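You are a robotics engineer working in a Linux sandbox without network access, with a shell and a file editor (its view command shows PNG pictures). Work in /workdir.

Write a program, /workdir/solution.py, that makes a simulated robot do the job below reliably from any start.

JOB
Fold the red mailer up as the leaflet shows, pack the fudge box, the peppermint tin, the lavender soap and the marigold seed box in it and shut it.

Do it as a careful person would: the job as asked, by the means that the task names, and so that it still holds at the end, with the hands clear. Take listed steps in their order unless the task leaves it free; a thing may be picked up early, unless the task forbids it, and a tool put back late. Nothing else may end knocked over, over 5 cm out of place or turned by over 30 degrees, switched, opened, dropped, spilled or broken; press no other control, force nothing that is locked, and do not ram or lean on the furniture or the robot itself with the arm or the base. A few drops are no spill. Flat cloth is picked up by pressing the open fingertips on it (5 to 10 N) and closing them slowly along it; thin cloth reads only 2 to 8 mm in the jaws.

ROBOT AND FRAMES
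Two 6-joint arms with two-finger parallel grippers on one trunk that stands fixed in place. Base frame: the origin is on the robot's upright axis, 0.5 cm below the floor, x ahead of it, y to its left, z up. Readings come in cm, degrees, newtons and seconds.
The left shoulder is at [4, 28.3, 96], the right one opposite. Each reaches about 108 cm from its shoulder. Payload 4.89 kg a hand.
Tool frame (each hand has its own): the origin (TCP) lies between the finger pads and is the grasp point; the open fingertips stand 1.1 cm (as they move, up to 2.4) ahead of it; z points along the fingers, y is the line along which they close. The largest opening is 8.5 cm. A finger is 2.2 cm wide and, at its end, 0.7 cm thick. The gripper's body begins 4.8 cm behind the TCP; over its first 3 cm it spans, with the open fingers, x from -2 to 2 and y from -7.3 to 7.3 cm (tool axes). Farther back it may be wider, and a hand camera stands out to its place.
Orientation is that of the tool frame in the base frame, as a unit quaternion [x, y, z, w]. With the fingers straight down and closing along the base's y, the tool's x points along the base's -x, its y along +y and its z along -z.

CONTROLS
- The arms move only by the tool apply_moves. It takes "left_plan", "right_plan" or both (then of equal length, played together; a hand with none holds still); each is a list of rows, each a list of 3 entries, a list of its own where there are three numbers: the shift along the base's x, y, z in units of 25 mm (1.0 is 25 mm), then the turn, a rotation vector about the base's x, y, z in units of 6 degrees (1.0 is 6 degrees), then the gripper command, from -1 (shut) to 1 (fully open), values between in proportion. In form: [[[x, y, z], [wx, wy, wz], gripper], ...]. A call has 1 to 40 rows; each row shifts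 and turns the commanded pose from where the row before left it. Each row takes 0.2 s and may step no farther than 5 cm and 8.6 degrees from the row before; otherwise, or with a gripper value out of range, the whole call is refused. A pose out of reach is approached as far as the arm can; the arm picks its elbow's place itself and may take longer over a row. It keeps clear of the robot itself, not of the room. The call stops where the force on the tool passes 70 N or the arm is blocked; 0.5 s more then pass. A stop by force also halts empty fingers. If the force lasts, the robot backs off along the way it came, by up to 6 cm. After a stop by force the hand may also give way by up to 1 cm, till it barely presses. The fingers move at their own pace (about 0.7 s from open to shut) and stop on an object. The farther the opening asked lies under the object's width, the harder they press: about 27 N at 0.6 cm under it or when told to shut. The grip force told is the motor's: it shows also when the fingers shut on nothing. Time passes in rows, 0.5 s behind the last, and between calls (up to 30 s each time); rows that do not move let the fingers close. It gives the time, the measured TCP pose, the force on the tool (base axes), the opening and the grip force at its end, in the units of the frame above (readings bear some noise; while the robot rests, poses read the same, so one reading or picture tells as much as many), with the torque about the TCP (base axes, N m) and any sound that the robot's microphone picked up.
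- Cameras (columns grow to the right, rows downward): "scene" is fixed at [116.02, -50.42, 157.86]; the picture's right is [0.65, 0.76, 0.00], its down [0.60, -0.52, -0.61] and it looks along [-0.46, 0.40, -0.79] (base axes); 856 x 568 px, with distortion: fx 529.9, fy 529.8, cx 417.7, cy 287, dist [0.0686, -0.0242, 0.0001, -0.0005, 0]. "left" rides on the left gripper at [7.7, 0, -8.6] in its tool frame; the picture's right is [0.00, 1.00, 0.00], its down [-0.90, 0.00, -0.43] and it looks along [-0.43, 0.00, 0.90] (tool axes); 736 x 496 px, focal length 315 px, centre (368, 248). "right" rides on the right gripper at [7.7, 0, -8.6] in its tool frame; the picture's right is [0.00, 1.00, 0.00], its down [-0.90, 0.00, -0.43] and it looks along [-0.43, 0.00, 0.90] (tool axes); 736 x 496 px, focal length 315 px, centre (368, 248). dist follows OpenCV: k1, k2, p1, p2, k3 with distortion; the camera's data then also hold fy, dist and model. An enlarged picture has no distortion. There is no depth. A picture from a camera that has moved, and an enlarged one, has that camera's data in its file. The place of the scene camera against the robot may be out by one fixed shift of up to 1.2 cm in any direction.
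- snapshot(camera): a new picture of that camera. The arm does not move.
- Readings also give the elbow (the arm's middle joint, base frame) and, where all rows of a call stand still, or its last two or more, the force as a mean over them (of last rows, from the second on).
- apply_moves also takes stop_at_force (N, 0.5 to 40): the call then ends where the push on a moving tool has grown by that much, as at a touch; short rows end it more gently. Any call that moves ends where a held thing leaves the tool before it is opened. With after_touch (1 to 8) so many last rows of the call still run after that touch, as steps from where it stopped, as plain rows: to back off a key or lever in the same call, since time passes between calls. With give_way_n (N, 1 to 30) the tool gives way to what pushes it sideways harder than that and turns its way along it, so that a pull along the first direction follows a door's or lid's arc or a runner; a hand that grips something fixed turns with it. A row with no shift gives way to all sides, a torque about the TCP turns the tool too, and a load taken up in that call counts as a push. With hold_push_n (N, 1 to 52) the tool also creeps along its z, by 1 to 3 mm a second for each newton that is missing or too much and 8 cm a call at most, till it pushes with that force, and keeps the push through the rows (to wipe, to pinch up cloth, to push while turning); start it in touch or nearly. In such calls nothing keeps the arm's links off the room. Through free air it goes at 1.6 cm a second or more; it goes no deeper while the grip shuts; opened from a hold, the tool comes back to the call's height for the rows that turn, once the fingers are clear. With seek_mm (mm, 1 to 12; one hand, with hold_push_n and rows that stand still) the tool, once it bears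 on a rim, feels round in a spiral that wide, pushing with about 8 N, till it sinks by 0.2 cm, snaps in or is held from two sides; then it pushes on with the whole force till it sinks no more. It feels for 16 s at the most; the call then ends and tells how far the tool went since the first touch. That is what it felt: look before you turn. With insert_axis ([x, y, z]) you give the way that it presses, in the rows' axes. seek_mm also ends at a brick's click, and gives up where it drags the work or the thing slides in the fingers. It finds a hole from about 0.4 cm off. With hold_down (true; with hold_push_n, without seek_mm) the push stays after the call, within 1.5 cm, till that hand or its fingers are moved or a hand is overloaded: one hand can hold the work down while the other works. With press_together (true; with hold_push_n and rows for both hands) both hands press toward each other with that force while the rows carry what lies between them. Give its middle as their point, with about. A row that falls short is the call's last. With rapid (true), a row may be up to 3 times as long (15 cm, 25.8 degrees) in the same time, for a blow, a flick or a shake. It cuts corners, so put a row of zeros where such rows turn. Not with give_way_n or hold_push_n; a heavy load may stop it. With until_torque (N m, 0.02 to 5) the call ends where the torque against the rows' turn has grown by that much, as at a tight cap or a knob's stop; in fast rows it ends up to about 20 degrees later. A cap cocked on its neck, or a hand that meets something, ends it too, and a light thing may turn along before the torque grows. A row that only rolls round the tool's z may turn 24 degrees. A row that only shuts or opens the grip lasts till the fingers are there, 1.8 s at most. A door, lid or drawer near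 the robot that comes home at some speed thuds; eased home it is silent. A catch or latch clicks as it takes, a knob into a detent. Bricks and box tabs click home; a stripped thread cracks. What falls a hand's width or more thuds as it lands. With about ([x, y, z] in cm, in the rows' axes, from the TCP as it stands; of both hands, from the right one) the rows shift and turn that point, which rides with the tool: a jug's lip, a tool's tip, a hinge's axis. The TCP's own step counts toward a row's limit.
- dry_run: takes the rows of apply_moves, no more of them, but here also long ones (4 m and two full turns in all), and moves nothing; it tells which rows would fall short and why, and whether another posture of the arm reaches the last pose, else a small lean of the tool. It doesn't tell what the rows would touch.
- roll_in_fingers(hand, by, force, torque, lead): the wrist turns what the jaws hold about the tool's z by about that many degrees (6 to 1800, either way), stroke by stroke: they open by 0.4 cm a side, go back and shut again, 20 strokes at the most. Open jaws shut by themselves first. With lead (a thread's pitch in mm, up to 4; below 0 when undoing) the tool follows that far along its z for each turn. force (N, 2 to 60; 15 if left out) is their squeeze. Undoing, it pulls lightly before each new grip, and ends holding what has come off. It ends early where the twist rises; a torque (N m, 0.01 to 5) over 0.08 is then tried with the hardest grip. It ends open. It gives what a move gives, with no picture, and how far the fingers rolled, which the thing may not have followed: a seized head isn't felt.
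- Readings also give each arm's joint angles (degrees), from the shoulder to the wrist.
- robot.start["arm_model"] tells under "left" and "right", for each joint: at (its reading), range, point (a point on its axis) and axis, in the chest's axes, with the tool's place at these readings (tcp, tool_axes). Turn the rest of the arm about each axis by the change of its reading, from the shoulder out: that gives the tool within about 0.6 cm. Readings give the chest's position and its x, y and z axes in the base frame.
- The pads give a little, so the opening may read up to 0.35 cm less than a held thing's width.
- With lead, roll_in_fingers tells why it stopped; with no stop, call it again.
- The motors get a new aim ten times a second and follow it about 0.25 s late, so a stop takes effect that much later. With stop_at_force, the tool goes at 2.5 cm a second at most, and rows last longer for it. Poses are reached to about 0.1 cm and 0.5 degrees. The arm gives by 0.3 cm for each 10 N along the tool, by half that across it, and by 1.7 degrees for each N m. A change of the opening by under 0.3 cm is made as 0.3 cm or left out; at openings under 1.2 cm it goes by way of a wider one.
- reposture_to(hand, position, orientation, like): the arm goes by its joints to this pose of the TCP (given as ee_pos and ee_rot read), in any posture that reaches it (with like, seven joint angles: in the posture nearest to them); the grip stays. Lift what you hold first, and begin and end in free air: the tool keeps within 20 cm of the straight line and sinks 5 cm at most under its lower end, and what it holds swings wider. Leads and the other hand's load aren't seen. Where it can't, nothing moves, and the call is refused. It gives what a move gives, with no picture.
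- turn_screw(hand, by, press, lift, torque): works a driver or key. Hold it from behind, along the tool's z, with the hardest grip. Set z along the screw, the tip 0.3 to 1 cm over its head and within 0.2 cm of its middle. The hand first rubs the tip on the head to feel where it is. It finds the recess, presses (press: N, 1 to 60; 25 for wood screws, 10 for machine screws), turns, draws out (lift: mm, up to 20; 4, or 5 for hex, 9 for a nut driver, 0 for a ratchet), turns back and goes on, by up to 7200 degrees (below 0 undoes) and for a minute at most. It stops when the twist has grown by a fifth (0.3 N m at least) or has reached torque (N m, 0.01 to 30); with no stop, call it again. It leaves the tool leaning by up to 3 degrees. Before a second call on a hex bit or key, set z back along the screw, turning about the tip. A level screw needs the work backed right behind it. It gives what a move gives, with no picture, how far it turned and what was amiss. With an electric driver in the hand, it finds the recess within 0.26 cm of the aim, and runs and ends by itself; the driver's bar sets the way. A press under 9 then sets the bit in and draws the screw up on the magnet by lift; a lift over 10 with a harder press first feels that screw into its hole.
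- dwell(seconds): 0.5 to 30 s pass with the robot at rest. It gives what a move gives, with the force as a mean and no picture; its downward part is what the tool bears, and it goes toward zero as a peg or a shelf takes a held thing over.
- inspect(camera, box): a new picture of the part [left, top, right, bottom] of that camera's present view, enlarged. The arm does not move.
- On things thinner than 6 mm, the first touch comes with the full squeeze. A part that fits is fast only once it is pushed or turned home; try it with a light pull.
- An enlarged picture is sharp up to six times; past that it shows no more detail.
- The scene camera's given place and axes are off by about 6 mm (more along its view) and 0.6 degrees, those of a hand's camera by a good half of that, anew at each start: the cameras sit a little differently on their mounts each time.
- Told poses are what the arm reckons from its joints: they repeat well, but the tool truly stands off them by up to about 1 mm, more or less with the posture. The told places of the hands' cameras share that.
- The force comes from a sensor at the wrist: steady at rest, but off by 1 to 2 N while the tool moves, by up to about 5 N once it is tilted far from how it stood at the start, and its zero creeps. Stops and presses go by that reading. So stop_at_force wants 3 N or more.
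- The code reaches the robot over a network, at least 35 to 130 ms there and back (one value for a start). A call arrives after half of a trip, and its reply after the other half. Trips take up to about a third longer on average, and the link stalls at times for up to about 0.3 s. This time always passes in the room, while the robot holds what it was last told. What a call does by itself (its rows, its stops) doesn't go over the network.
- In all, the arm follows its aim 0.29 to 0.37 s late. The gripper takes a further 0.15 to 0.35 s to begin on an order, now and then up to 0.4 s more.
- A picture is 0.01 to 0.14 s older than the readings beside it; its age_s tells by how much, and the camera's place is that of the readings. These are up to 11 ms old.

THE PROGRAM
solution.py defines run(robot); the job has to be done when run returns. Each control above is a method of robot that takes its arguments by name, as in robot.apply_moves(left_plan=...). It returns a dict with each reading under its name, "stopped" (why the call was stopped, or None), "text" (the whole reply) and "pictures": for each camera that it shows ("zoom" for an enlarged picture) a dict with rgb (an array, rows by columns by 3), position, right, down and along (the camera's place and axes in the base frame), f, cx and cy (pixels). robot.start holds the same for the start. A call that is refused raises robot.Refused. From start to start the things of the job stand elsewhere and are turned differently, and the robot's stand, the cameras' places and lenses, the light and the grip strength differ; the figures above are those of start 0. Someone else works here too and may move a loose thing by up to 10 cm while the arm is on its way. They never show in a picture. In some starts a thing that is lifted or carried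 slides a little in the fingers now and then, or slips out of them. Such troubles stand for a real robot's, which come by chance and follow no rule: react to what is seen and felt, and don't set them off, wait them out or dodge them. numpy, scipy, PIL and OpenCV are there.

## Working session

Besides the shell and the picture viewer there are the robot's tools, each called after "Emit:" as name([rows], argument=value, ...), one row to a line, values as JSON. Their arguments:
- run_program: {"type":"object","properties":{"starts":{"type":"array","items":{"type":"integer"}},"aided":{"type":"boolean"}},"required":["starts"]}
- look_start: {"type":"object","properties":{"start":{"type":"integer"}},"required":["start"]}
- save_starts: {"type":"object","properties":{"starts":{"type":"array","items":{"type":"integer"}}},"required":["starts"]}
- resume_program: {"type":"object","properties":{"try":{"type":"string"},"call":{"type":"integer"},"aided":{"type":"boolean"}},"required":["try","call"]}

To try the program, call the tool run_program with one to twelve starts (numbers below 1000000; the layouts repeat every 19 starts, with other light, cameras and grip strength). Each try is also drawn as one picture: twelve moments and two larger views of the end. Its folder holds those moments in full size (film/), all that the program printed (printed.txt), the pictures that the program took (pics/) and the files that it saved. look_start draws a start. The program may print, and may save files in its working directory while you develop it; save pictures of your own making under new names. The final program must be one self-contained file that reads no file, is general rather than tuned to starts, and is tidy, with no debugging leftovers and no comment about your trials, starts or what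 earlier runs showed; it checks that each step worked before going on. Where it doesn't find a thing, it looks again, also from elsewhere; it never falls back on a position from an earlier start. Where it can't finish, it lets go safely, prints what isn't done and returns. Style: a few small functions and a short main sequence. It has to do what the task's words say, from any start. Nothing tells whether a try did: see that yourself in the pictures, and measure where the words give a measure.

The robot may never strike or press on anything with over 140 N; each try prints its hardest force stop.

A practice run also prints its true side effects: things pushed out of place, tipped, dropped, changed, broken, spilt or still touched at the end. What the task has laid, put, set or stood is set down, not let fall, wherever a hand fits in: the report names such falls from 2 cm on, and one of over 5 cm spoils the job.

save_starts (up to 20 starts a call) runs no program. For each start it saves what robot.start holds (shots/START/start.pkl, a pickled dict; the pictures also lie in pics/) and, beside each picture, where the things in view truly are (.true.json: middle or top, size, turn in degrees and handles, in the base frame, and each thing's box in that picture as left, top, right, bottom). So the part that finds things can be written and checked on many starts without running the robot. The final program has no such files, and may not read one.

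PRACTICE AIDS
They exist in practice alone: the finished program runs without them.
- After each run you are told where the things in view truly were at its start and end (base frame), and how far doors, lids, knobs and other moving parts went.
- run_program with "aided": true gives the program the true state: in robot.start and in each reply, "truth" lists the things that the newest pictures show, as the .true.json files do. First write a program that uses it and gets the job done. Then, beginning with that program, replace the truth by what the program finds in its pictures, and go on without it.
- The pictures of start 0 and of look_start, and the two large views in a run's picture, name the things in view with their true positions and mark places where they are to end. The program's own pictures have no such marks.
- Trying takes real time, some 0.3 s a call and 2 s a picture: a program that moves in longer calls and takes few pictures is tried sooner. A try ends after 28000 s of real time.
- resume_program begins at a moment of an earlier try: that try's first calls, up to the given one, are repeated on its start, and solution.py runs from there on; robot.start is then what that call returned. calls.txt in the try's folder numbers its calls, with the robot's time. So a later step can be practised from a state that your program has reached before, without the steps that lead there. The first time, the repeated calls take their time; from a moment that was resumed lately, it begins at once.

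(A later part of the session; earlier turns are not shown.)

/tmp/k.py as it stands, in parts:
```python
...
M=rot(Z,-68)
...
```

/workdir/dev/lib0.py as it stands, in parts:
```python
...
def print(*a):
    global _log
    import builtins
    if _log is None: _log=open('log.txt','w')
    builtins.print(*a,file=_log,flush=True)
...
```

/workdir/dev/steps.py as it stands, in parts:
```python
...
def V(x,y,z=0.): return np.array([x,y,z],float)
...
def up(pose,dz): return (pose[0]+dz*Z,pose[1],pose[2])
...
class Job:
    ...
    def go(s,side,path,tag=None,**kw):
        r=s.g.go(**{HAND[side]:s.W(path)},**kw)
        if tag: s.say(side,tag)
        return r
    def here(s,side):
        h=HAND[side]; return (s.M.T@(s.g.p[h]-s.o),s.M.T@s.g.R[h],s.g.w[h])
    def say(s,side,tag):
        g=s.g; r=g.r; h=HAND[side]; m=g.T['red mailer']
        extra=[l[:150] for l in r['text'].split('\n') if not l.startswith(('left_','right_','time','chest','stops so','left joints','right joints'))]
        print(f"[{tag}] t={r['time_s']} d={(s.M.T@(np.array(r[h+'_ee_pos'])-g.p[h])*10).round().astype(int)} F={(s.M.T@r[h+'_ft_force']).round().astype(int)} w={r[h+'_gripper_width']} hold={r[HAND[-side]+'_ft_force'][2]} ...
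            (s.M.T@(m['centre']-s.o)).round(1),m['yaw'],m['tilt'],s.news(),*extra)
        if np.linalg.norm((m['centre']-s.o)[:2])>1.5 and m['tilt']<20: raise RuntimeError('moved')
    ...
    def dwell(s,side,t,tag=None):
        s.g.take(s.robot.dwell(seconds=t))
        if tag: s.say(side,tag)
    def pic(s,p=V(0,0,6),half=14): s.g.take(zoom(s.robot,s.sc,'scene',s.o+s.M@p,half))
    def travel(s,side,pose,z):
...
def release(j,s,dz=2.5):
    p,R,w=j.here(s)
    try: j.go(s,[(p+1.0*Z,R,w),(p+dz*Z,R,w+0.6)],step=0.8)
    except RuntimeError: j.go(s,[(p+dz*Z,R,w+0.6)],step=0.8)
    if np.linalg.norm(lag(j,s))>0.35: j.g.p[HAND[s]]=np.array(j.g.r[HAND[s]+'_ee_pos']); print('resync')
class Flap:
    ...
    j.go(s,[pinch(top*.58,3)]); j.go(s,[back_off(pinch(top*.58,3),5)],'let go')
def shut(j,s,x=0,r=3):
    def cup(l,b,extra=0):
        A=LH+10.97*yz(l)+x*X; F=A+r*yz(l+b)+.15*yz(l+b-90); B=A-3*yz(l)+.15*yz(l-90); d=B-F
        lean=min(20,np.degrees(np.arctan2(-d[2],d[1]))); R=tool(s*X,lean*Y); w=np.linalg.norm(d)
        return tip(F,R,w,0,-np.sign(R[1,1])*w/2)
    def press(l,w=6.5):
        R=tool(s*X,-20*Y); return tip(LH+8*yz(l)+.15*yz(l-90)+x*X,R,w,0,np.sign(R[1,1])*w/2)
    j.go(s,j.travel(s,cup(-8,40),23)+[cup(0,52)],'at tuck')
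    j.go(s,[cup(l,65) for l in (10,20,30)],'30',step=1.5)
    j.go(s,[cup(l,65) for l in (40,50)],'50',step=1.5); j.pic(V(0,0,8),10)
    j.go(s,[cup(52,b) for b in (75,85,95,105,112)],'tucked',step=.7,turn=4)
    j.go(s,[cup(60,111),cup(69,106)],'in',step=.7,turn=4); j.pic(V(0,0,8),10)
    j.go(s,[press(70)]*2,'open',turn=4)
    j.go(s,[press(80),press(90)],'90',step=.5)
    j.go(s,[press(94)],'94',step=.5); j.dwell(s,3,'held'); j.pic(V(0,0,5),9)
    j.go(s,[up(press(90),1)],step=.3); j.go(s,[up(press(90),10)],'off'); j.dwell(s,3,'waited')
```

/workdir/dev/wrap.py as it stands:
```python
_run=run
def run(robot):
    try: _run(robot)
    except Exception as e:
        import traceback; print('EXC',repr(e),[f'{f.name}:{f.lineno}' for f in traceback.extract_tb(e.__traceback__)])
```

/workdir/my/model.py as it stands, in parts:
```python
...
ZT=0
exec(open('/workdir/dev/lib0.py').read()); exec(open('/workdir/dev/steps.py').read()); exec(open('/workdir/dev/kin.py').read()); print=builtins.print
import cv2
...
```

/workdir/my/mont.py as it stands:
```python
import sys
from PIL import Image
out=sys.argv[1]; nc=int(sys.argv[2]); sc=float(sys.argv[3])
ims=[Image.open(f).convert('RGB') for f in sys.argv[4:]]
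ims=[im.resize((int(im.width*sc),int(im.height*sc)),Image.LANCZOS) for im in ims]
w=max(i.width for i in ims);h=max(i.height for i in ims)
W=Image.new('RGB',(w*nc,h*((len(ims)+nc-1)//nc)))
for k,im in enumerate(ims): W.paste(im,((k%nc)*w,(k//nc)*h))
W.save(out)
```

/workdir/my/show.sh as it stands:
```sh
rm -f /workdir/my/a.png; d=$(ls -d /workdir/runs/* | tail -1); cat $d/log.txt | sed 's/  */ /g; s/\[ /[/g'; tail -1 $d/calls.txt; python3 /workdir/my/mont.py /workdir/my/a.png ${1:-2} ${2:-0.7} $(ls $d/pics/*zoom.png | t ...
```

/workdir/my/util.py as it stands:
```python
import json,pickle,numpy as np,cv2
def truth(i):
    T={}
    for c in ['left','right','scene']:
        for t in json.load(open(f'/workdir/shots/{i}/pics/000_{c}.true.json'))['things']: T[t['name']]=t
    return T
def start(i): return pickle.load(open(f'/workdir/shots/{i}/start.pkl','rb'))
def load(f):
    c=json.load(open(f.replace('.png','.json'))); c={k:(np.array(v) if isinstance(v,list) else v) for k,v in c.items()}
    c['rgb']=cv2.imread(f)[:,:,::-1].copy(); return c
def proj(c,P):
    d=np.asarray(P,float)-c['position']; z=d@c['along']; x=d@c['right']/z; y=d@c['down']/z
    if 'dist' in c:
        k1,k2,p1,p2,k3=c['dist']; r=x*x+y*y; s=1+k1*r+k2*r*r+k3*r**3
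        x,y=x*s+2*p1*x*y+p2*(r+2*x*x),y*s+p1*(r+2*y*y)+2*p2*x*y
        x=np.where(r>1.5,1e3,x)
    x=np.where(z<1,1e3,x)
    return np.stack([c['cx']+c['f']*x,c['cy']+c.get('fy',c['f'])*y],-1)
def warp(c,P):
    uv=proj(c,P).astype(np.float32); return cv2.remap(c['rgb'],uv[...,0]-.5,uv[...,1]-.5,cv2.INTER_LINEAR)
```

Emit:
resume_program(try="030_start55", call=157, aided=true)

```text
start 55: the program ran to its end; ended at 395 s after 30 calls; force stops 0; side effects: none; picture: runs/031_start55/film.png
truly, at the start (base frame, cm): red mailer middle [54.5, 0.7, 73.8], turned -109.0 degrees; fudge box middle [34.1, -12.2, 74.6], turned 161.0 degrees; red mailer inside top [54.8, 0.6, 74.0], turned -109.0 degrees; peppermint tin middle [37.5, 14.6, 74.5], turned 40.0 degrees; lavender soap middle [94.4, 14.3, 74.7], turned -48.0 degrees; marigold seed box middle [105.2, -10.5, 74.5], turned 95.0 degrees; mailer leaflet middle [72.0, 36.1, 86.9], turned -4.0 degrees; red mailer left inner wall middle [60.8, 19.0, 73.8], turned to 0.0 degrees (shut 90.0, open 0.0); red mailer left wall top middle [59.7, 15.8, 73.8], turned to 0.0 degrees (shut 90.0, open 0.0); red mailer right inner wall middle [48.1, -17.7, 73.8], turned to -0.0 degrees (shut 90.0, open 0.0); red mailer left outer wall middle [58.6, 12.5, 73.8], turned to -0.0 degrees (shut 90.0, open 0.0); red mailer left front ear middle [50.0, 14.4, 73.8], turned to -0.0 degrees (shut 90.0, open 0.0); red mailer right back ear middle [58.9, -13.0, 73.8], turned to 0.0 degrees (shut 90.0, open 0.0); red mailer right wall top middle [49.2, -14.4, 73.8], turned to -0.0 degrees (shut 90.0, open 0.0); red mailer right lid wing middle [67.5, -15.0, 73.8], turned to 0.0 degrees (shut 90.0, open 0.0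); red mailer right outer wall middle [50.4, -11.1, 73.8], turned to -0.0 degrees (shut 90.0, open 0.0)
truly, at the end (base frame, cm): red mailer middle [58.3, -2.2, 73.8], turned -66.0 degrees; fudge box middle [31.3, -6.9, 74.6], turned 159.0 degrees; red mailer inside top [58.6, -2.0, 74.0], turned -66.0 degrees; peppermint tin middle [37.5, 14.6, 74.5], turned 40.0 degrees; lavender soap middle [94.4, 14.3, 74.7], turned -48.0 degrees; red mailer tuck flap middle [52.8, -4.7, 85.7], turned to 51.8 degrees (shut 90.0, open 0.0); red mailer lid middle [59.3, -1.7, 83.3], turned to 53.4 degrees (shut 90.0, open 0.0); red mailer left lid wing middle [54.6, 5.2, 81.5], turned to 90.0 degrees (shut 90.0, open 0.0); red mailer left wall top middle [54.6, 6.0, 80.2], turned to 80.8 degrees (shut 90.0, open 0.0); red mailer right lid wing middle [61.4, -9.8, 81.5], turned to 88.2 degrees (shut 90.0, open 0.0); red mailer front wall middle [53.2, -4.5, 76.9], turned to 90.6 degrees (shut 90.0, open 0.0); red mailer right wall top middle [62.0, -10.4, 80.1], turned to 92.1 degrees (shut 90.0, open 0.0); red mailer left inner wall middle [54.7, 5.7, 77.1], turned to 98.5 degrees (shut 90.0, open 0.0); red mailer left outer wall middle [54.4, 6.3, 77.0], turned to 89.6 degrees (shut 90.0, open 0.0); red mailer left back ear middle [57.4, 7.3, 76.8], turned to 89.5 degrees (shut 90.0, open 0.0); red mailer left front ear middle [51.7, 4.7, 76.8], turned to 89.5 degrees (shut 90.0, open 0.0)
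truly, parts that move: red mailer left inner wall turns from 90 (shut) to 0 (open) degrees: 0 at the start, 0 to 110.3 on the way, 98.5 at the end; red mailer left wall top turns from 90 (shut) to 0 (open) degrees: 0 at the start, -0.4 to 98 on the way, 80.8 at the end; red mailer right inner wall turns from 90 (shut) to 0 (open) degrees: -0 at the start, -0 to 105.9 on the way, 103.1 at the end; red mailer left outer wall turns from 90 (shut) to 0 (open) degrees: -0 at the start, -0 to 90.3 on the way, 89.6 at the end; red mailer left front ear turns from 90 (shut) to 0 (open) degrees: -0 at the start, -0 to 89.9 on the way, 89.5 at the end; red mailer right back ear turns from 90 (shut) to 0 (open) degrees: 0 at the start, 0 to 0 on the way, 0 at the end; red mailer right wall top turns from 90 (shut) to 0 (open) degrees: -0 at the start, -0 to 92.1 on the way, 92.1 at the end; red mailer right lid wing turns from 90 (shut) to 0 (open) degrees: 0 at the start, 0 to 138.3 on the way, 88.2 at the end
```

```bash
cd /workdir; bash my/show.sh 2 0.7
```

```text
[hold] t=345.6 d=[-1 0 10] F=[-3 -2 20] w=1.52 hold=-0.9 [0. 0. 0.1] -66.0 0 bw=91 fw=90 lbe=90 lfe=90 liw=98 llw=90 low=90 lwt=81 riw=103 rlw=79 row=90 rwt=76 heard: click, click
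[pinched] t=351.4 d=[0 0 1] F=[0 0 1] w=0.3 hold=20.6 [0. 0. 0.1] -66.0 0 
[turned] t=354.8 d=[-1 0 1] F=[0 -4 -1] w=0.3 hold=20.4 [0.1 0.2 0.1] -66.0 0 bw=89 tf=81
[let go] t=363.1 d=[-1 1 0] F=[0 -1 -1] w=3.0 hold=20.0 [0. 0.1 0.1] -66.0 0 tf=45
[at tuck] t=367.4 d=[-1 1 0] F=[0 -1 1] w=5.48 hold=20.2 [0. 0.1 0.1] -66.0 0 l=3
[30] t=369.4 d=[-1 1 2] F=[-1 2 5] w=5.29 hold=20.3 [0. 0.1 0.1] -66.0 0 bw=91 l=23 rlw=80 rwt=84 tf=72 heard: click, click
[50] t=371.0 d=[0 0 1] F=[0 0 3] w=5.22 hold=20.4 [0. 0.1 0.1] -66.0 0 l=48 rlw=88 rwt=92 tf=61
[tucked] t=374.4 d=[0 -1 1] F=[-1 -4 3] w=3.51 hold=19.9 [0. 0.1 0.1] -66.0 0 l=54 tf=102
[in] t=376.4 d=[0 1 12] F=[0 -3 23] w=4.14 hold=19.6 [0.1 0.2 0.1] -66.0 0 fw=91 l=59
[open] t=378.0 d=[0 1 0] F=[0 1 1] w=6.59 hold=20.5 [0.1 0.2 0.1] -66.0 0 l=67 tf=67
[90] t=380.0 d=[-1 1 2] F=[1 -2 4] w=6.59 hold=20.0 [0.1 0.2 0.1] -66.0 0 l=86 tf=52
[94] t=381.2 d=[0 1 6] F=[0 -2 11] w=6.59 hold=20.0 [0.1 0.2 0.1] -66.0 0 tf=45
[held] t=384.8 d=[0 1 5] F=[0 -2 11] w=6.59 hold=19.8 [0.1 0.2 0.1] -66.0 0 tf=42
[off] t=388.2 d=[-1 1 0] F=[-1 0 0] w=6.55 hold=19.9 [0.1 0.2 0.1] -66.0 0 l=54 tf=52
[waited] t=391.8 d=[-1 1 0] F=[0 0 0] w=6.55 hold=20.4 [0.1 0.2 0.1] -66.0 0 
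[end] t=394.8 d=[-1 1 0] F=[-1 0 0] w=6.55 hold=-3.5 [0. 0.1 0.1] -66.0 0 
187 394.9 s inspect
```

View /workdir/my/a.png

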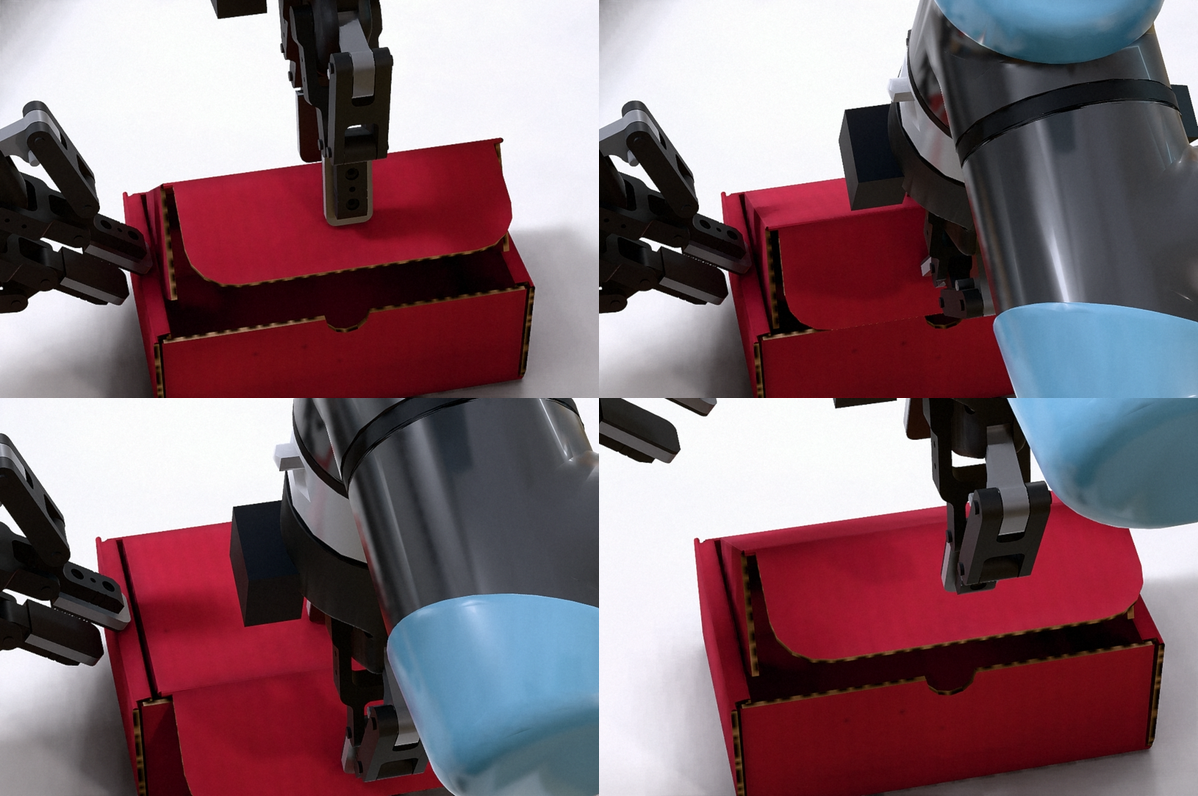

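```bash
cd /workdir; grep -n "37[01]\.[0-9] s" runs/031_start55/calls.txt; python3 - <<'EOF'
s=open('dev/steps.py').read()
s=s.replace("def shut(j,s,x=0,r=3):","def shut(j,s,x=0,r=3,skip=False):")
s=s.replace("""    j.go(s,j.travel(s,cup(-8,40),23)+[cup(0,52)],'at tuck')
    j.go(s,[cup(l,65) for l in (10,20,30)],'30',step=1.5)
    j.go(s,[cup(l,65) for l in (40,50)],'50',step=1.5); j.pic(V(0,0,8),10)
    j.go(s,[cup(52,b) for b in (75,85,95,105,112)],'tucked',step=.7,turn=4)
    j.go(s,[cup(60,111),cup(69,106)],'in',step=.7,turn=4); j.pic(V(0,0,8),10)
""","""    if not skip:
        j.go(s,j.travel(s,cup(-8,40),23)+[cup(0,52)],'at tuck')
        j.go(s,[cup(l,65) for l in (10,20,30)],'30',step=1.5)
        j.go(s,[cup(l,65) for l in (40,50)],'50',step=1.5); j.pic(V(0,0,8),10)
    j.go(s,[cup(51,b) for b in (75,85,95,105,115,122)],'tucked',step=.7,turn=4)
    j.go(s,[cup(61,120)],'in',step=.7,turn=4)
    j.go(s,[cup(68,113)],'in',step=.7,turn=4); j.pic(V(0,0,8),10)
""")
open('dev/steps.py','w').write(s)
EOF
cat > dev/e8.py <<'EOF'
ZT=73.65
def run(robot):
    j=Job(robot); g=j.g
    shut(j,1,skip=True)
    release(j,-1); j.go(-1,[up(j.here(-1),10)])
    j.dwell(1,20,'waited')
    j.pic(V(0,0,5),9); j.say(1,'end')
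EOF
cat dev/lib0.py dev/steps.py dev/e8.py dev/wrap.py > solution.py
```

```text
172:172 371.0 s apply_moves
173:173 371.1 s inspect
```

Emit:
resume_program(try="031_start55", call=172, aided=true)

```text
start 55: the program ran to its end; ended at 418 s after 17 calls; force stops 0; side effects: none; picture: runs/032_start55/film.png
truly, at the start (base frame, cm): red mailer middle [54.5, 0.7, 73.8], turned -109.0 degrees; fudge box middle [34.1, -12.2, 74.6], turned 161.0 degrees; red mailer inside top [54.8, 0.6, 74.0], turned -109.0 degrees; peppermint tin middle [37.5, 14.6, 74.5], turned 40.0 degrees; lavender soap middle [94.4, 14.3, 74.7], turned -48.0 degrees; marigold seed box middle [105.2, -10.5, 74.5], turned 95.0 degrees; mailer leaflet middle [72.0, 36.1, 86.9], turned -4.0 degrees; red mailer left inner wall middle [60.8, 19.0, 73.8], turned to 0.0 degrees (shut 90.0, open 0.0); red mailer left wall top middle [59.7, 15.8, 73.8], turned to 0.0 degrees (shut 90.0, open 0.0); red mailer right inner wall middle [48.1, -17.7, 73.8], turned to -0.0 degrees (shut 90.0, open 0.0); red mailer left outer wall middle [58.6, 12.5, 73.8], turned to -0.0 degrees (shut 90.0, open 0.0); red mailer left front ear middle [50.0, 14.4, 73.8], turned to -0.0 degrees (shut 90.0, open 0.0); red mailer right back ear middle [58.9, -13.0, 73.8], turned to 0.0 degrees (shut 90.0, open 0.0); red mailer right wall top middle [49.2, -14.4, 73.8], turned to -0.0 degrees (shut 90.0, open 0.0); red mailer right lid wing middle [67.5, -15.0, 73.8], turned to 0.0 degrees (shut 90.0, open 0.0); red mailer right outer wall middle [50.4, -11.1, 73.8], turned to -0.0 degrees (shut 90.0, open 0.0)
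truly, at the end (base frame, cm): red mailer middle [58.3, -2.2, 73.8], turned -66.0 degrees; fudge box middle [31.3, -6.9, 74.6], turned 159.0 degrees; peppermint tin middle [37.5, 14.6, 74.5], turned 40.0 degrees; lavender soap middle [94.4, 14.3, 74.7], turned -48.0 degrees; red mailer lid middle [58.3, -2.2, 79.9], turned to 91.3 degrees (shut 90.0, open 0.0); red mailer left wall top middle [54.6, 6.0, 80.2], turned to 80.8 degrees (shut 90.0, open 0.0); red mailer front wall middle [53.1, -4.6, 76.9], turned to 89.3 degrees (shut 90.0, open 0.0); red mailer tuck flap middle [53.4, -4.4, 76.9], turned to 88.3 degrees (shut 90.0, open 0.0); red mailer right wall top middle [62.0, -10.4, 80.1], turned to 92.1 degrees (shut 90.0, open 0.0); red mailer left lid wing middle [55.0, 5.3, 77.6], turned to 90.0 degrees (shut 90.0, open 0.0); red mailer left inner wall middle [54.7, 5.7, 77.1], turned to 98.5 degrees (shut 90.0, open 0.0); red mailer left outer wall middle [54.4, 6.3, 77.0], turned to 89.6 degrees (shut 90.0, open 0.0); red mailer left front ear middle [51.7, 4.7, 76.9], turned to 89.5 degrees (shut 90.0, open 0.0); red mailer right lid wing middle [61.8, -9.7, 77.6], turned to 89.0 degrees (shut 90.0, open 0.0); red mailer right front ear middle [59.1, -11.7, 76.9], turned to 89.5 degrees (shut 90.0, open 0.0); red mailer right inner wall middle [61.8, -10.1, 77.0], turned to 87.2 degrees (shut 90.0, open 0.0)
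truly, parts that move: red mailer left inner wall turns from 90 (shut) to 0 (open) degrees: 0 at the start, 0 to 102.1 on the way, 98.5 at the end; red mailer left wall top turns from 90 (shut) to 0 (open) degrees: 0 at the start, 0 to 80.8 on the way, 80.8 at the end; red mailer right inner wall turns from 90 (shut) to 0 (open) degrees: -0 at the start, -0 to 103.1 on the way, 87.2 at the end; red mailer left outer wall turns from 90 (shut) to 0 (open) degrees: -0 at the start, -0 to 89.9 on the way, 89.6 at the end; red mailer left front ear turns from 90 (shut) to 0 (open) degrees: -0 at the start, -0 to 89.5 on the way, 89.5 at the end; red mailer right back ear turns from 90 (shut) to 0 (open) degrees: 0 at the start, 0 to 0 on the way, 0 at the end; red mailer right wall top turns from 90 (shut) to 0 (open) degrees: -0 at the start, -0 to 92.1 on the way, 92.1 at the end; red mailer right lid wing turns from 90 (shut) to 0 (open) degrees: 0 at the start, 0 to 89 on the way, 89 at the end
```

```bash
cd /workdir; bash my/show.sh 2 0.7
```

```text
[tucked] t=374.1 d=[0 -1 1] F=[-2 -5 4] w=3.18 hold=20.0 [0. 0.1 0.1] -66.0 0 bw=89 fw=90 lfe=90 liw=98 llw=90 low=90 lwt=81 l=53 rlw=88 rwt=92 tf=113
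[in] t=375.5 d=[0 -1 1] F=[-2 -4 3] w=3.18 hold=20.4 [0. 0.1 0.1] -66.0 0 l=63 riw=87
[in] t=377.4 d=[0 -1 0] F=[-1 -4 2] w=3.59 hold=20.1 [0. 0.1 0.1] -66.0 0 l=70 tf=104
[open] t=379.2 d=[0 1 0] F=[0 1 2] w=6.51 hold=20.4 [0. 0.1 0.1] -66.0 0 l=67
[90] t=381.2 d=[0 0 0] F=[0 -2 2] w=6.51 hold=20.3 [0. 0.1 0.1] -66.0 0 l=88 tf=92
[94] t=382.4 d=[0 0 0] F=[0 1 3] w=6.51 hold=20.0 [0. 0.1 0.1] -66.0 0 l=91 tf=88
[held] t=386.0 d=[0 0 0] F=[0 1 3] w=6.51 hold=20.1 [0. 0.1 0.1] -66.0 0 
[off] t=389.6 d=[0 0 -1] F=[-1 0 0] w=6.51 hold=20.2 [0. 0.1 0.1] -66.0 0 bw=91
[waited] t=393.2 d=[0 1 -1] F=[0 0 -1] w=6.51 hold=20.5 [0. 0.1 0.1] -66.0 0 
resync
[waited] t=417.4 d=[0 1 -1] F=[-1 0 0] w=6.51 hold=-4.3 [0. 0. 0.1] -66.0 0 
[end] t=417.4 d=[0 1 -1] F=[-1 0 0] w=6.51 hold=-4.3 [0. 0. 0.1] -66.0 0 rfe=90
189 417.5 s inspect
```

View /workdir/my/a.png

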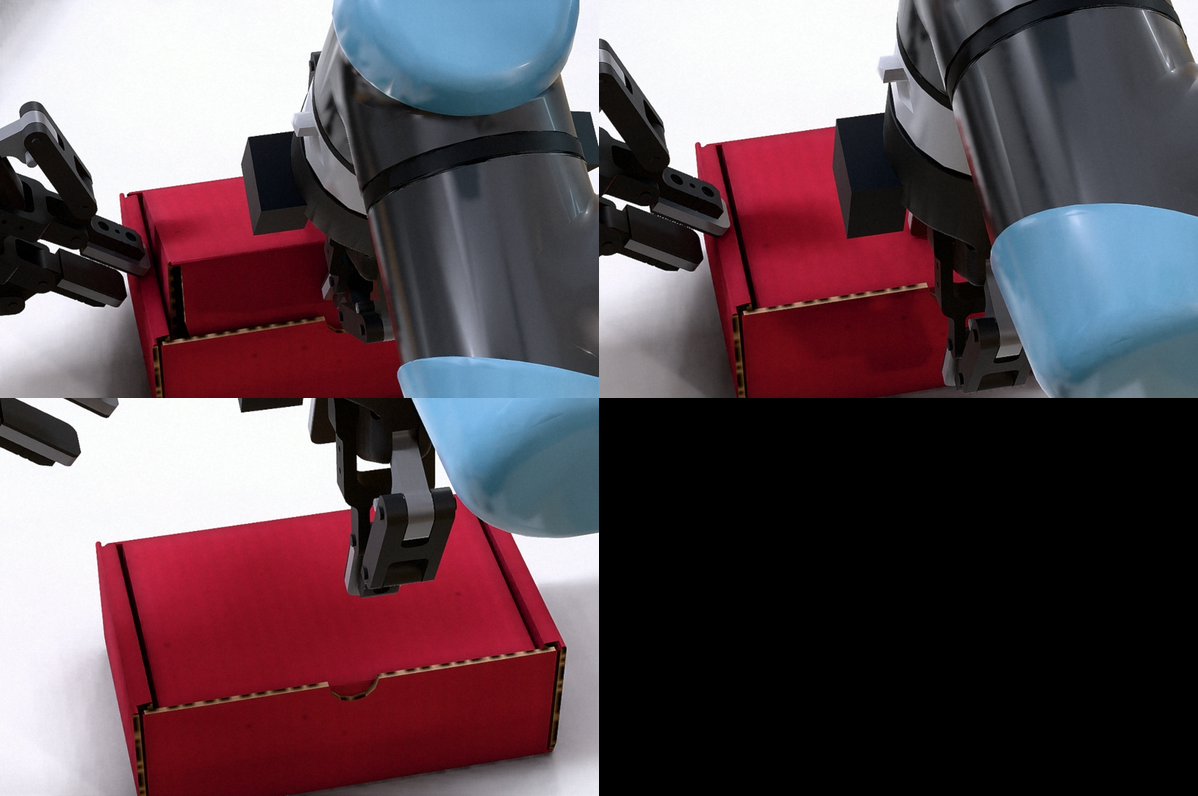

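```bash
cd /workdir; cat my/top.py; python3 - <<'EOF'
import sys; sys.path.insert(0,'my')
from util import *
for i in list(range(22))+[28,32,33,36,37,38,47,51,55]:
    T=truth(i); f=lambda n:('%4.0f%4.0f%5.0f'%(*T[n]['centre'][:2],T[n]['yaw'])) if n in T else '      -      '
    s=start(i)
    print('%2d'%i,'|'.join(f(n) for n in('red mailer','mailer leaflet','fudge box','peppermint tin','lavender soap','marigold seed box')),'cam',np.round(s['pictures']['scene']['position']).astype(int))
EOF
```

```text
import sys; sys.path.insert(0,'my')
from util import *
ims=[]
for i in (0,2,7,9,12,14,55,18):
    T=truth(i); c=start(i)['pictures']['scene']; z=T['red mailer']['centre'][2]-.15
    s=2.5; xs=np.arange(160,0,-1/s); ys=np.arange(60,-100,-1/s)
    P=np.stack([*np.meshgrid(xs,ys,indexing='ij'),np.full((len(xs),len(ys)),z)],-1)
    im=warp(c,P).copy()
    px=lambda x,y:(int((60-y)*s),int((160-x)*s))
    for k in range(-100,161,20):
        cv2.line(im,px(k,60),px(k,-100),(0,0,255) ,1); cv2.line(im,px(0,k),px(160,k),(0,0,255) if k else (255,0,0),1)
    for y in (42,-42): cv2.circle(im,px(6,y),int(92*s),(0,255,0),1)
    cv2.putText(im,str(i),(5,25),0,1,(255,255,0),2); ims.append(im)
cv2.imwrite('my/a.png',np.vstack([np.hstack(ims[:4]),np.hstack(ims[4:])])[:,:,::-1])
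for i in list(range(22))+[28,32,33,36,37,38,47,51,55]:
    p=start(i)['pictures']; print(i,[(c[0],p[c]['rgb'].shape[1],p[c]['f'],p[c].get('model'),p[c].get('dist',[0])[0]) for c in p])
 0   69 -11  -24|  70  28   -7|  28 -10   25|  48  10  142| 108 -23  -62|  97 -14  -35 cam [116 -50 158]
 1   72  -6  -10|  74  36   -6|  33   6   86|  44 -12   99|  96   7  144| 104  -4   76 cam [129 -18 149]
 2   69 -14  -43|      -      |  43  11  129|  68  15 -149|  92 -32  -92| 104 -39   35 cam [ 15   7 156]
 3   70  -4   -1|  79  35   -4|  34  -8  -54|  49  15 -118|  89 -15  -79| 102   3  -19 cam [155 -43 164]
 4   67 -10  -13|  74  36   -6|  35  -2   23|  50  12  -73|  95   4 -106|  96  -8 -112 cam [147 -63 158]
 5   74  -4   18|  68  36   -1|  43  14 -149|  44   0  156| 103 -14   33| 101  -6  -26 cam [141 -19 138]
 6   70  -5  -19|  73  34    4|  46   2   76|  40 -15 -154|  97  -2  -21|  94  13   13 cam [136 -27 144]
 7   63  -5  -36|  76  33    0|  34 -14  -28|  39  -4   94| 104 -14   93|  97   5  174 cam [153 -46 172]
 8   69  -9   20|  64  33   -1|  27 -10   65|  35   2  -82|  98 -12  101|  91 -21   28 cam [124 -35 151]
 9   70 -40 -123|      -      |  80   4   54|  76  -5   -6|  73 -66  -54|  72 -82 -171 cam [  36 -111  139]
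10   72   4   18|  66  44    2|  40  -1 -174|  48  -8   82|  90  -5 -150| 102  13   48 cam [139 -26 133]
11   71  -8  -12|  67  35    1|  30  -8   38|  44 -16   93| 105  -7   12|  93  11  132 cam [118 -34 159]
12   64 -28   15|  67  15   -5|  45  -5 -112|  32 -23  -24|  94 -35   33| 103  -9  -49 cam [121 -79 139]
13   62   6 -171|  72  32   -1|  32 -17   98|  41  -7 -176|  87 -12  130|  97   0   81 cam [119 -51 137]
14   58 -50  -31|      -      |  46 -18    9|  57 -20  172|  94 -58 -160|  77 -76 -101 cam [  86 -104  158]
15   68  -6   -9|  68  38    4|  41 -14   69|  41  14  110| 103   1  -70|  96  12   49 cam [156 -49 159]
16   65  -8    2|  70  32   -2|  36 -20  -16|  44   4  127| 105 -13  -98|  94  -4 -144 cam [135 -26 146]
17   54   1 -109|  72  36   -4|  34 -12  161|  38  15   40|  94  14  -48| 105 -10   95 cam [121 -33 159]
18   62 -36  -56|  91  -6  -47|  35 -15  168|  45   1    1|  93 -58  131|  90 -36 -142 cam [ 15   0 157]
19   69 -11  -24|  70  28   -7|  28 -10   25|  48  10  142| 108 -23  -62|  97 -14  -35 cam [113 -42 164]
20   72  -6  -10|  74  36   -6|  33   6   86|  44 -12   99|  96   7  144| 104  -4   76 cam [ 15 -10 158]
21   69 -14  -43|      -      |  43  11  129|  68  15 -149|  92 -32  -92| 104 -39   35 cam [ 108 -108  165]
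28   70 -40 -123|      -      |  80   4   54|  76  -5   -6|  73 -66  -54|  72 -82 -171 cam [  39 -101  153]
32   62   6 -171|  72  32   -1|  32 -17   98|  41  -7 -176|  87 -12  130|  97   0   81 cam [120 -38 146]
33   58 -50  -31|      -      |  46 -18    9|  57 -20  172|  94 -58 -160|  77 -76 -101 cam [ 78 -97 166]
36   54   1 -109|  72  36   -4|  34 -12  161|  38  15   40|  94  14  -48| 105 -10   95 cam [122 -24 162]
37   62 -36  -56|      -      |  35 -15  168|  45   1    1|  93 -58  131|  90 -36 -142 cam [ 96 -90 151]
38   69 -11  -24|  70  28   -7|  28 -10   25|  48  10  142| 108 -23  -62|  97 -14  -35 cam [133 -70 182]
47   70 -40 -123|      -      |  80   4   54|  76  -5   -6|  73 -66  -54|  72 -82 -171 cam [  53 -111  149]
51   62   6 -171|  72  32   -1|  32 -17   98|  41  -7 -176|  87 -12  130|  97   0   81 cam [118 -31 151]
55   54   1 -109|  72  36   -4|  34 -12  161|  38  15   40|  94  14  -48| 105 -10   95 cam [ -8 -16 138]
```

```bash
cd /workdir; python3 - <<'EOF'
import sys; sys.path.insert(0,'my')
from util import *
ims=[start(i)['pictures']['scene']['rgb'] for i in (0,2,3,9,12,14,20,21,55)]
ims=[cv2.resize(i,(520,345),interpolation=cv2.INTER_AREA) for i in ims]
cv2.imwrite('my/a.png',np.vstack([np.hstack(ims[k:k+3]) for k in (0,3,6)])[:,:,::-1])
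EOF
```

```text
(no output)
```

View /workdir/my/a.png

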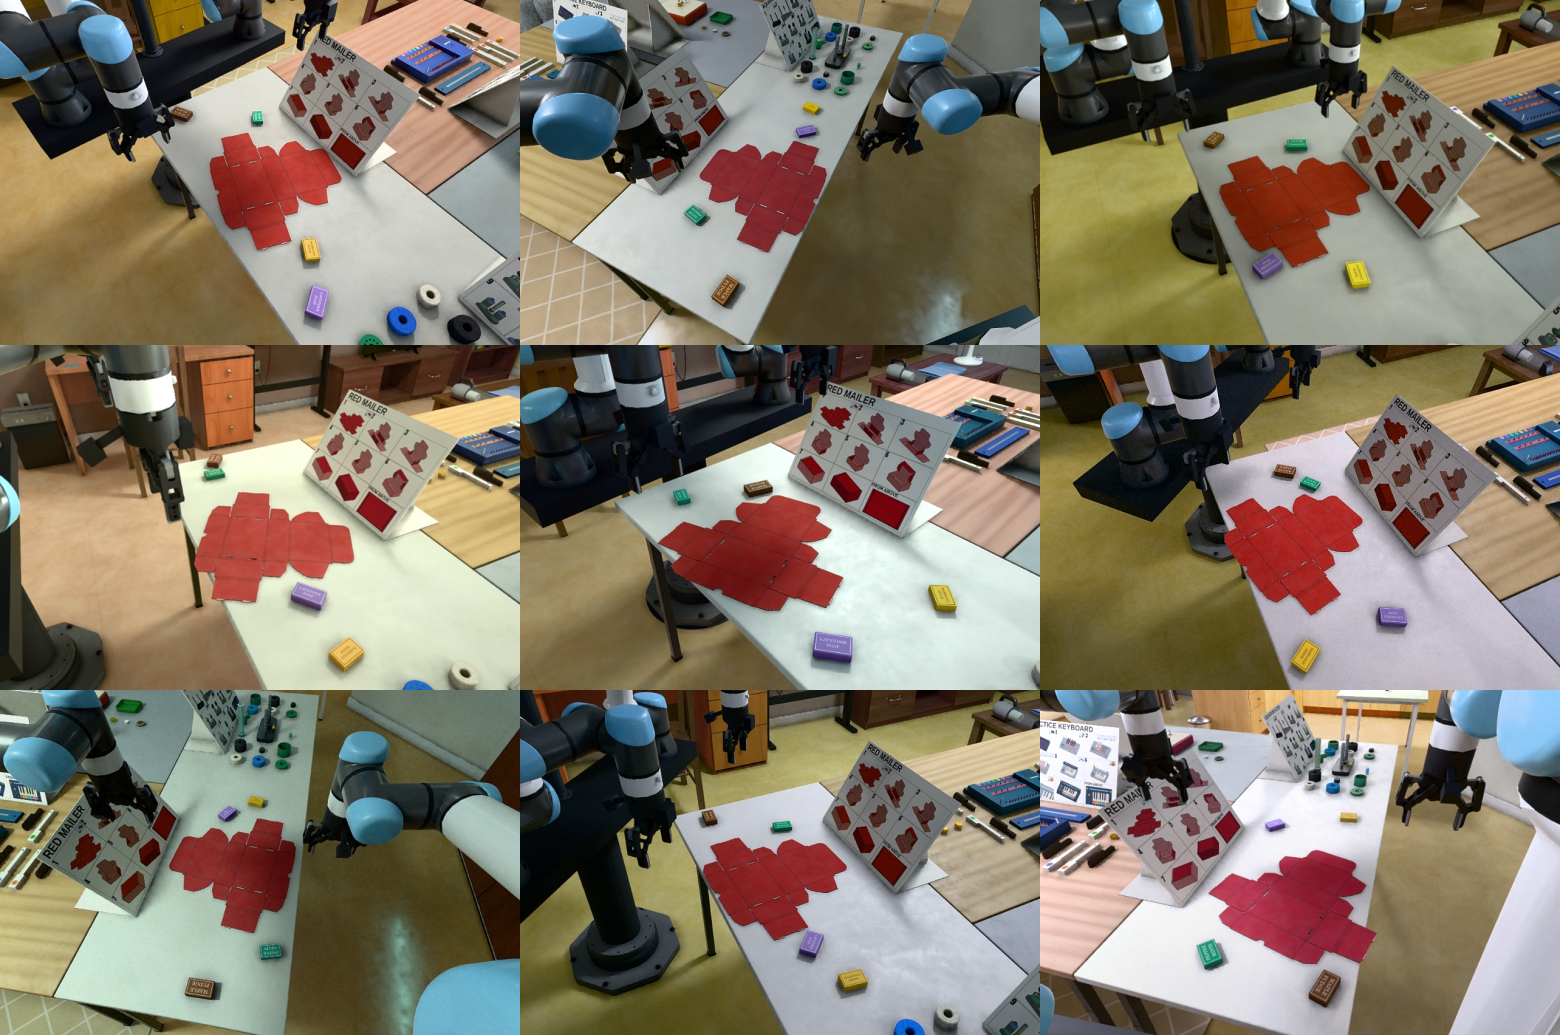

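```bash
cd /workdir; for r in 007_start22 007_start16 008_start22 009_start22 010_start55 011_start55; do echo == $r; (cat runs/$r/log.txt 2>/dev/null || cat runs/$r/printed.txt) | cut -c1-190 | sed 's/  */ /g' | head -7; done; sed -n '/^def run/,$p' runs/010_start55/solution.py | head -30; nproc; free -g | head -2
```

```text
== 007_start22
[arc] t=9.8 l: d=[0.18 0.08 1.26] F=[-4.8, 4.7, 25.8] r: d=[-0. -0.08 0.03] F=[-1.1, 0.0, 0.7] [69.8, -3.8, 73.7] -1.0 0 lfe=0.6 rfe=0.6
[off] t=12.5 l: d=[0.18 0.08 1.26] F=[-4.8, 5.0, 25.6] r: d=[-0.04 -0.12 -0.03] F=[-0.1, 1.2, 0.2] [69.8, -3.8, 73.7] -1.0 0 rfe=0.6
[150] t=16.4 l: d=[0.19 0.08 1.26] F=[-4.4, 4.3, 25.9] r: d=[-0.01 -0.06 -0.01] F=[-0.4, 0.3, 0.4] [69.8, -3.8, 73.7] -1.0 0 lfe=0.6 rfe=0.6
[off] t=18.1 l: d=[0.19 0.07 1.26] F=[-4.3, 4.8, 25.9] r: d=[-0.02 -0.07 -0.03] F=[0.2, 1.0, -0.1] [69.8, -3.8, 73.7] -1.0 0 lfe=0.6 rfe=0.6
[held 0] t=20.1 l: d=[0.19 0.07 1.26] F=[-4.1, 3.9, 25.3] r: d=[-0.07 -0.05 -0.03] F=[-0.2, 0.7, 0.2] [69.8, -3.8, 73.7] -1.0 0 lfe=0.6 rfe=0.6
[off] t=21.8 l: d=[0.19 0.07 1.26] F=[-4.2, 4.8, 25.7] r: d=[-0.06 -0.1 -0.06] F=[-0.6, 1.3, 0.9] [69.8, -3.8, 73.7] -1.0 0 lfe=0.6 rfe=0.6
[held 2] t=26.4 l: d=[0.19 0.06 1.26] F=[-3.9, 3.9, 25.6] r: d=[-0.07 -0.09 0. ] F=[0.2, 0.2, 0.4] [69.8, -3.8, 73.7] -1.0 0 lfe=0.6 rfe=0.6
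== 007_start16
[arc] t=8.8 l: d=[0.21 0.42 1.17] F=[-1.3, 10.6, 20.6] r: d=[-0.02 -0.43 0.46] F=[-1.5, -11.1, 8.0] [65.5, -7.4, 74.0] 2.0 0 fw=54.6 row=0.6
[off] t=11.3 l: d=[0.17 0.07 1.19] F=[-0.6, 2.8, 20.4] r: d=[-0.09 -0.05 0.13] F=[-1.7, -0.7, 1.5] [65.5, -7.7, 74.0] 2.0 0 fw=23.4 row=0.6
[150] t=15.2 l: d=[0.18 0.19 1.19] F=[-0.3, 3.6, 21.1] r: d=[-0.03 -0.19 0.55] F=[-2.5, -6.5, 9.6] [65.5, -7.6, 74.0] 2.0 0 fw=140.9 lfe=-11.8 rfe=-11.8
[off] t=16.9 l: d=[0.17 0.13 1.2 ] F=[-0.8, 2.4, 21.1] r: d=[-0.09 -0.05 0.12] F=[-1.6, -0.9, 0.8] [65.5, -7.7, 74.0] 2.0 0 fw=70.9 lfe=-0.8 rfe=-0.8
[held 0] t=18.9 l: d=[0.18 0.2 1.19] F=[0.5, 3.7, 20.6] r: d=[-0.02 -0.25 0.46] F=[-3.3, -7.6, 8.5] [65.5, -7.6, 74.0] 2.0 0 fw=141.2 lfe=-12.4 rfe=-12.4
[off] t=20.6 l: d=[0.18 0.13 1.19] F=[-0.5, 2.4, 20.9] r: d=[-0.11 -0.03 0.08] F=[-1.6, -0.6, 0.6] [65.5, -7.7, 74.0] 2.0 0 fw=74.2 lfe=-0.9 rfe=-0.9
[held 2] t=25.1 l: d=[0.2 0.19 1.18] F=[-0.1, 3.5, 20.9] r: d=[-0.01 -0.21 0.39] F=[-2.3, -7.7, 7.9] [65.5, -7.6, 74.0] 2.0 0 fw=142.1 lfe=-14.9 rfe=-14.9
== 008_start22
[0.1] t=6.9 l: d=[0. 0.07 1.28] F=[-8.8, 3.3, 26.3] r: d=[-0.02 -0.04 0.06] F=[-0.8, 1.5, 1.0] [69.7, -4.1, 73.7] -1.0 0 
[0] t=8.2 l: d=[0. 0.07 1.28] F=[-8.7, 3.3, 26.5] r: d=[-0.09 -0.04 0.02] F=[-1.0, 0.9, 0.9] [69.7, -4.1, 73.7] -1.0 0 
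[-0.1] t=10.5 l: d=[0. 0.07 1.28] F=[-8.3, 3.2, 26.1] r: d=[ 0.03 -0.02 0.13] F=[-1.9, 1.2, 4.1] [69.7, -4.1, 73.7] -1.0 0 
[-0.2] t=11.8 l: d=[0.01 0.07 1.28] F=[-8.2, 3.1, 25.7] r: d=[ 0.05 -0.03 0.23] F=[-2.8, 1.3, 6.5] [69.7, -4.1, 73.7] -1.0 0 
[x 0 arc 0] t=15.2 l: d=[0.17 0.12 1.27] F=[-5.8, 3.8, 26.0] r: d=[ 0.07 -0.56 0.04] F=[-2.6, -12.7, 2.2] [69.7, -3.9, 73.7] -1.0 0 
[x 0 arc 4] t=16.5 l: d=[0.18 0.12 1.27] F=[-6.2, 3.9, 25.8] r: d=[ 0.05 -0.54 -0.17] F=[-0.9, -13.2, -0.4] [69.7, -3.9, 73.7] -1.0 0 fw=1.7
[x 0 arc 8] t=17.9 l: d=[0.18 0.13 1.27] F=[-6.0, 4.0, 25.7] r: d=[ 0.06 -0.56 -0.18] F=[-1.2, -13.2, -0.3] [69.7, -3.8, 73.7] -1.0 0 fw=5.2
== 009_start22
portrait [69.4, -30.03, 98.29] [0.003, 0.958, -0.001, 0.286]
portrait [69.4, -30.03, 98.29] [0.003, 0.958, -0.001, 0.286]
portrait [69.41, -30.01, 98.28] [-0.673, 0.682, -0.203, 0.203]
portrait [69.41, -30.01, 98.27] [-0.673, 0.682, -0.203, 0.203]
[press] t=18.2 l: d=[-0.01 0.01 0.35] F=[-1.7, 1.5, 6.6] r: d=[-0.02 0.02 0.02] F=[-0.9, 0.4, 0.7] [69.7, -4.1, 73.7] -1.0 0 
[drag -4] t=20.1 l: d=[ 0.11 -0.01 0.31] F=[2.4, 0.9, 6.4] r: d=[-0.01 0.02 0.01] F=[-0.9, 0.4, 0.8] [67.2, -4.1, 73.7] -1.0 0 
[turn -10] t=21.7 l: d=[-0.01 -0.13 0.34] F=[0.4, -0.2, 5.7] r: d=[-0.02 0.02 0.01] F=[-1.1, 0.1, 0.7] [67.2, -4.1, 73.7] -2.0 0 
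== 010_start55
{'red mailer': {'name': 'red mailer', 'centre': [54.5, 0.7, 73.8], 'size': [18.6, 11.3, 0.3], 'yaw': -109.0, 'tilt': 0, 'foot_top_z': [73.7, 74.0]}, 'fudge box': {'name': 'fudge box', 'centr
{'red mailer': {'name': 'red mailer', 'centre': [54.5, 0.7, 73.8], 'size': [18.6, 11.3, 0.3], 'yaw': -109.0, 'tilt': 0, 'foot_top_z': [73.7, 74.0]}, 'fudge box': {'name': 'fudge box', 'centr
== 011_start55
[caged] t=8.3 d=[ 0.01 -0.08 0.04] F=[-0.6 -0.3 0.5] w=0.0 hold=0.3 [ 0.1 -0. 0.1] -65.0 0 
[free] t=9.7 d=[-0.07 -0.06 0.03] F=[-0.2 -0.5 -0.3] w=0.0 hold=0.9 [ 0.1 -0. 0.1] -65.0 0 
[hold] t=15.3 d=[0.03 0.01 1.03] F=[-5.9 -5.1 25.9] w=5.03 hold=0.7 [0. 0.1 0.1] -65.0 0 
[pry in] t=20.9 d=[ 0.08 -0.18 0.11] F=[-0.3 -5.5 2. ] w=2.0 hold=25.6 [-0. 0.2 0.1] -65.0 0 
[pried] t=25.2 d=[ 0.04 -0.25 0.04] F=[-3.4 -7.6 -1.4] w=2.0 hold=23.6 [0.2 0.8 0.5] -67.0 2 fw=24 rbe=2 rfe=1 rlw=2 row=2 rwt=2
[over] t=27.6 d=[0.16 0.02 0.32] F=[-1.2 -2.1 4.8] w=2.0 hold=23.0 [0.4 1.5 0.1] -68.0 0 fw=125 rbe=1 rfe=1 rlw=1 rwt=1
[held] t=32.2 d=[0.16 0.04 0.3 ] F=[-1. -1.6 4.8] w=2.0 hold=22.9 [0.4 1.5 0.1] -68.0 0 fw=125 rbe=1 rfe=1 rlw=1 rwt=1
def run(robot):
    g=Rig(robot); c,M=g.mailer(); zt=c[2]-0.15
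    P=lambda x,y,z: np.array([c[0],c[1],zt])+M@[x,y,z]
    Rv=rot(M@X,-25.5)@frame(-Z,-M@Y)
    for (x,y) in ((12,-2),(6,18)):
        r=g.go(right=[(P(x,y,34)-Rv@[7.7,0,-8.6],Rv,8.5)]*3)
        robot.inspect(camera='right',box=[368-180,248-120,368+180,248+120])
        print(g.T)
2
               total        used        free      shared  buff/cache   available
Mem:               3           0           3           0           0           3
```

```bash
cd /workdir; python3 - <<'EOF'
import sys; sys.path.insert(0,'my')
from util import *
import colorsys
S={}
models=set()
for i in list(range(22))+[28,32,33,36,37,38,47,51,55]:
    T=truth(i); s=start(i)
    for cn,c in s['pictures'].items():
        models.add((cn,c.get('model'),len(c.get('dist',[])),c['rgb'].shape,round(c['f'],-2)))
        def col(t,rx,ry,z):
            a=np.radians(t['yaw']); M=np.array([[np.cos(a),-np.sin(a)],[np.sin(a),np.cos(a)]])
            G=np.stack(np.meshgrid(np.linspace(*rx,9),np.linspace(*ry,9)),-1)@M.T+t['centre'][:2]
            P=np.dstack([G,np.full((9,9),z)]); im=warp(c,P).reshape(-1,3)
            return np.median(im,0) if im.max(1).min()>0 else None
        m=T['red mailer']; tb=col(m,(15,19),(8,20),m['centre'][2])
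        if tb is None or tb.min()<60: continue
        S.setdefault((cn=='scene','table'),[]).append([tb[0]/tb[1],tb[2]/tb[1],tb[1]])
        for n in('red mailer','fudge box','peppermint tin','lavender soap','marigold seed box'):
            t=T[n]; k=col(t,(-2.6,2.6),(-1.6,1.6),t['foot_top_z'][1])
            if k is None: continue
            h,sa,v=colorsys.rgb_to_hsv(*(k/tb)); h=(h*360+30)%360-30
            if sa>.2: S.setdefault((cn=='scene',n),[]).append([h,sa,v])
np.set_printoptions(precision=2,suppress=True)
for k,v in sorted(S.items()): v=np.array(v); print(k,len(v),v.min(0),np.median(v,0),v.max(0))
print(models); print({k:v for k,v in c.items() if k!='rgb'})
EOF
```

```text
(False, 'fudge box') 8 [11.01  0.26  0.03] [24.34  0.41  0.6 ] [156.71   0.62   0.75]
(False, 'lavender soap') 33 [2.18 0.24 0.02] [256.59   0.37   0.83] [272.28   0.8    3.04]
(False, 'marigold seed box') 34 [13.54  0.26  0.02] [47.16  0.7   0.86] [217.9    0.97   2.49]
(False, 'peppermint tin') 11 [144.96   0.24   0.61] [156.39   0.46   0.76] [167.66   0.63   1.08]
(False, 'red mailer') 38 [-9.42  0.22  0.25] [3.   0.78 0.75] [39.49  0.97  1.95]
(False, 'table') 40 [ 0.88  0.6  68.  ] [  0.99   0.99 183.5 ] [  1.1    1.15 253.  ]
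(True, 'fudge box') 28 [16.57  0.37  0.31] [26.32  0.56  0.61] [35.55  0.85  0.9 ]
(True, 'lavender soap') 30 [247.35   0.21   0.69] [259.7    0.39   0.93] [264.66   0.47   1.72]
(True, 'marigold seed box') 29 [39.95  0.5   0.69] [46.28  0.72  1.03] [53.    0.95  1.61]
(True, 'peppermint tin') 28 [142.96   0.22   0.47] [158.09   0.52   0.74] [174.39   0.79   1.32]
(True, 'red mailer') 31 [-10.04   0.64   0.49] [2.31 0.79 0.72] [13.3   0.94  1.21]
(True, 'table') 31 [  0.88   0.89 130.  ] [  0.98   0.99 193.  ] [  1.12   1.07 252.  ]
{('right', None, 0, (496, 736, 3), 300.0), ('scene', 'radial', 5, (568, 856, 3), 800.0), ('scene', 'radial', 5, (568, 856, 3), 700.0), ('scene', 'radial', 5, (568, 856, 3), 600.0), ('left', None, 0, (496, 736, 3), 300.0), ('scene', 'radial', 5, (568, 856, 3), 500.0)}
{'position': array([ 50.68,  30.07, 110.06]), 'right': array([-0.,  1.,  0.]), 'down': array([0.9 , 0.  , 0.43]), 'along': array([ 0.43,  0.  , -0.9 ]), 'f': 314.9, 'cx': 368.0, 'cy': 248.0, 'age_s': 0.054}
```

```bash
cd /workdir; python3 - <<'EOF'
import sys; sys.path.insert(0,'my')
from util import *
ims=[]
for i in (0,3,12,20,55,10):
    T=truth(i); c=start(i)['pictures']['scene']; t=T['mailer leaflet']; print(t['size'])
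    a=np.radians(t['yaw']); M=np.array([[np.cos(a),-np.sin(a),0],[np.sin(a),np.cos(a),0],[0,0,1]]); o=np.array([*t['centre'][:2],t['foot_top_z'][0]])
    u,v=np.meshgrid(np.arange(-25,25,.1),np.arange(33,-3,-.1)); b=np.radians(25)
    P=np.dstack([u,-9.65+v*np.sin(b),v*np.cos(b)])@M.T+o
    im=warp(c,P).copy()
    cv2.rectangle(im,(40,330),(460,330-293),(0,0,255),1); ims.append(im)
for i,cn in((0,'left'),(9,'right'),(17,'left')): ims.append(cv2.resize(start(i)['pictures'][cn]['rgb'],(500,360)))
cv2.imwrite('my/a.png',np.vstack([np.hstack(ims[k:k+3]) for k in (0,3,6)])[:,:,::-1])
EOF
```

```text
[42.0, 19.3, 26.5]
[42.0, 19.3, 26.5]
[42.0, 19.3, 26.5]
[42.0, 19.3, 26.5]
[42.0, 19.3, 26.5]
[42.0, 19.3, 26.5]
```

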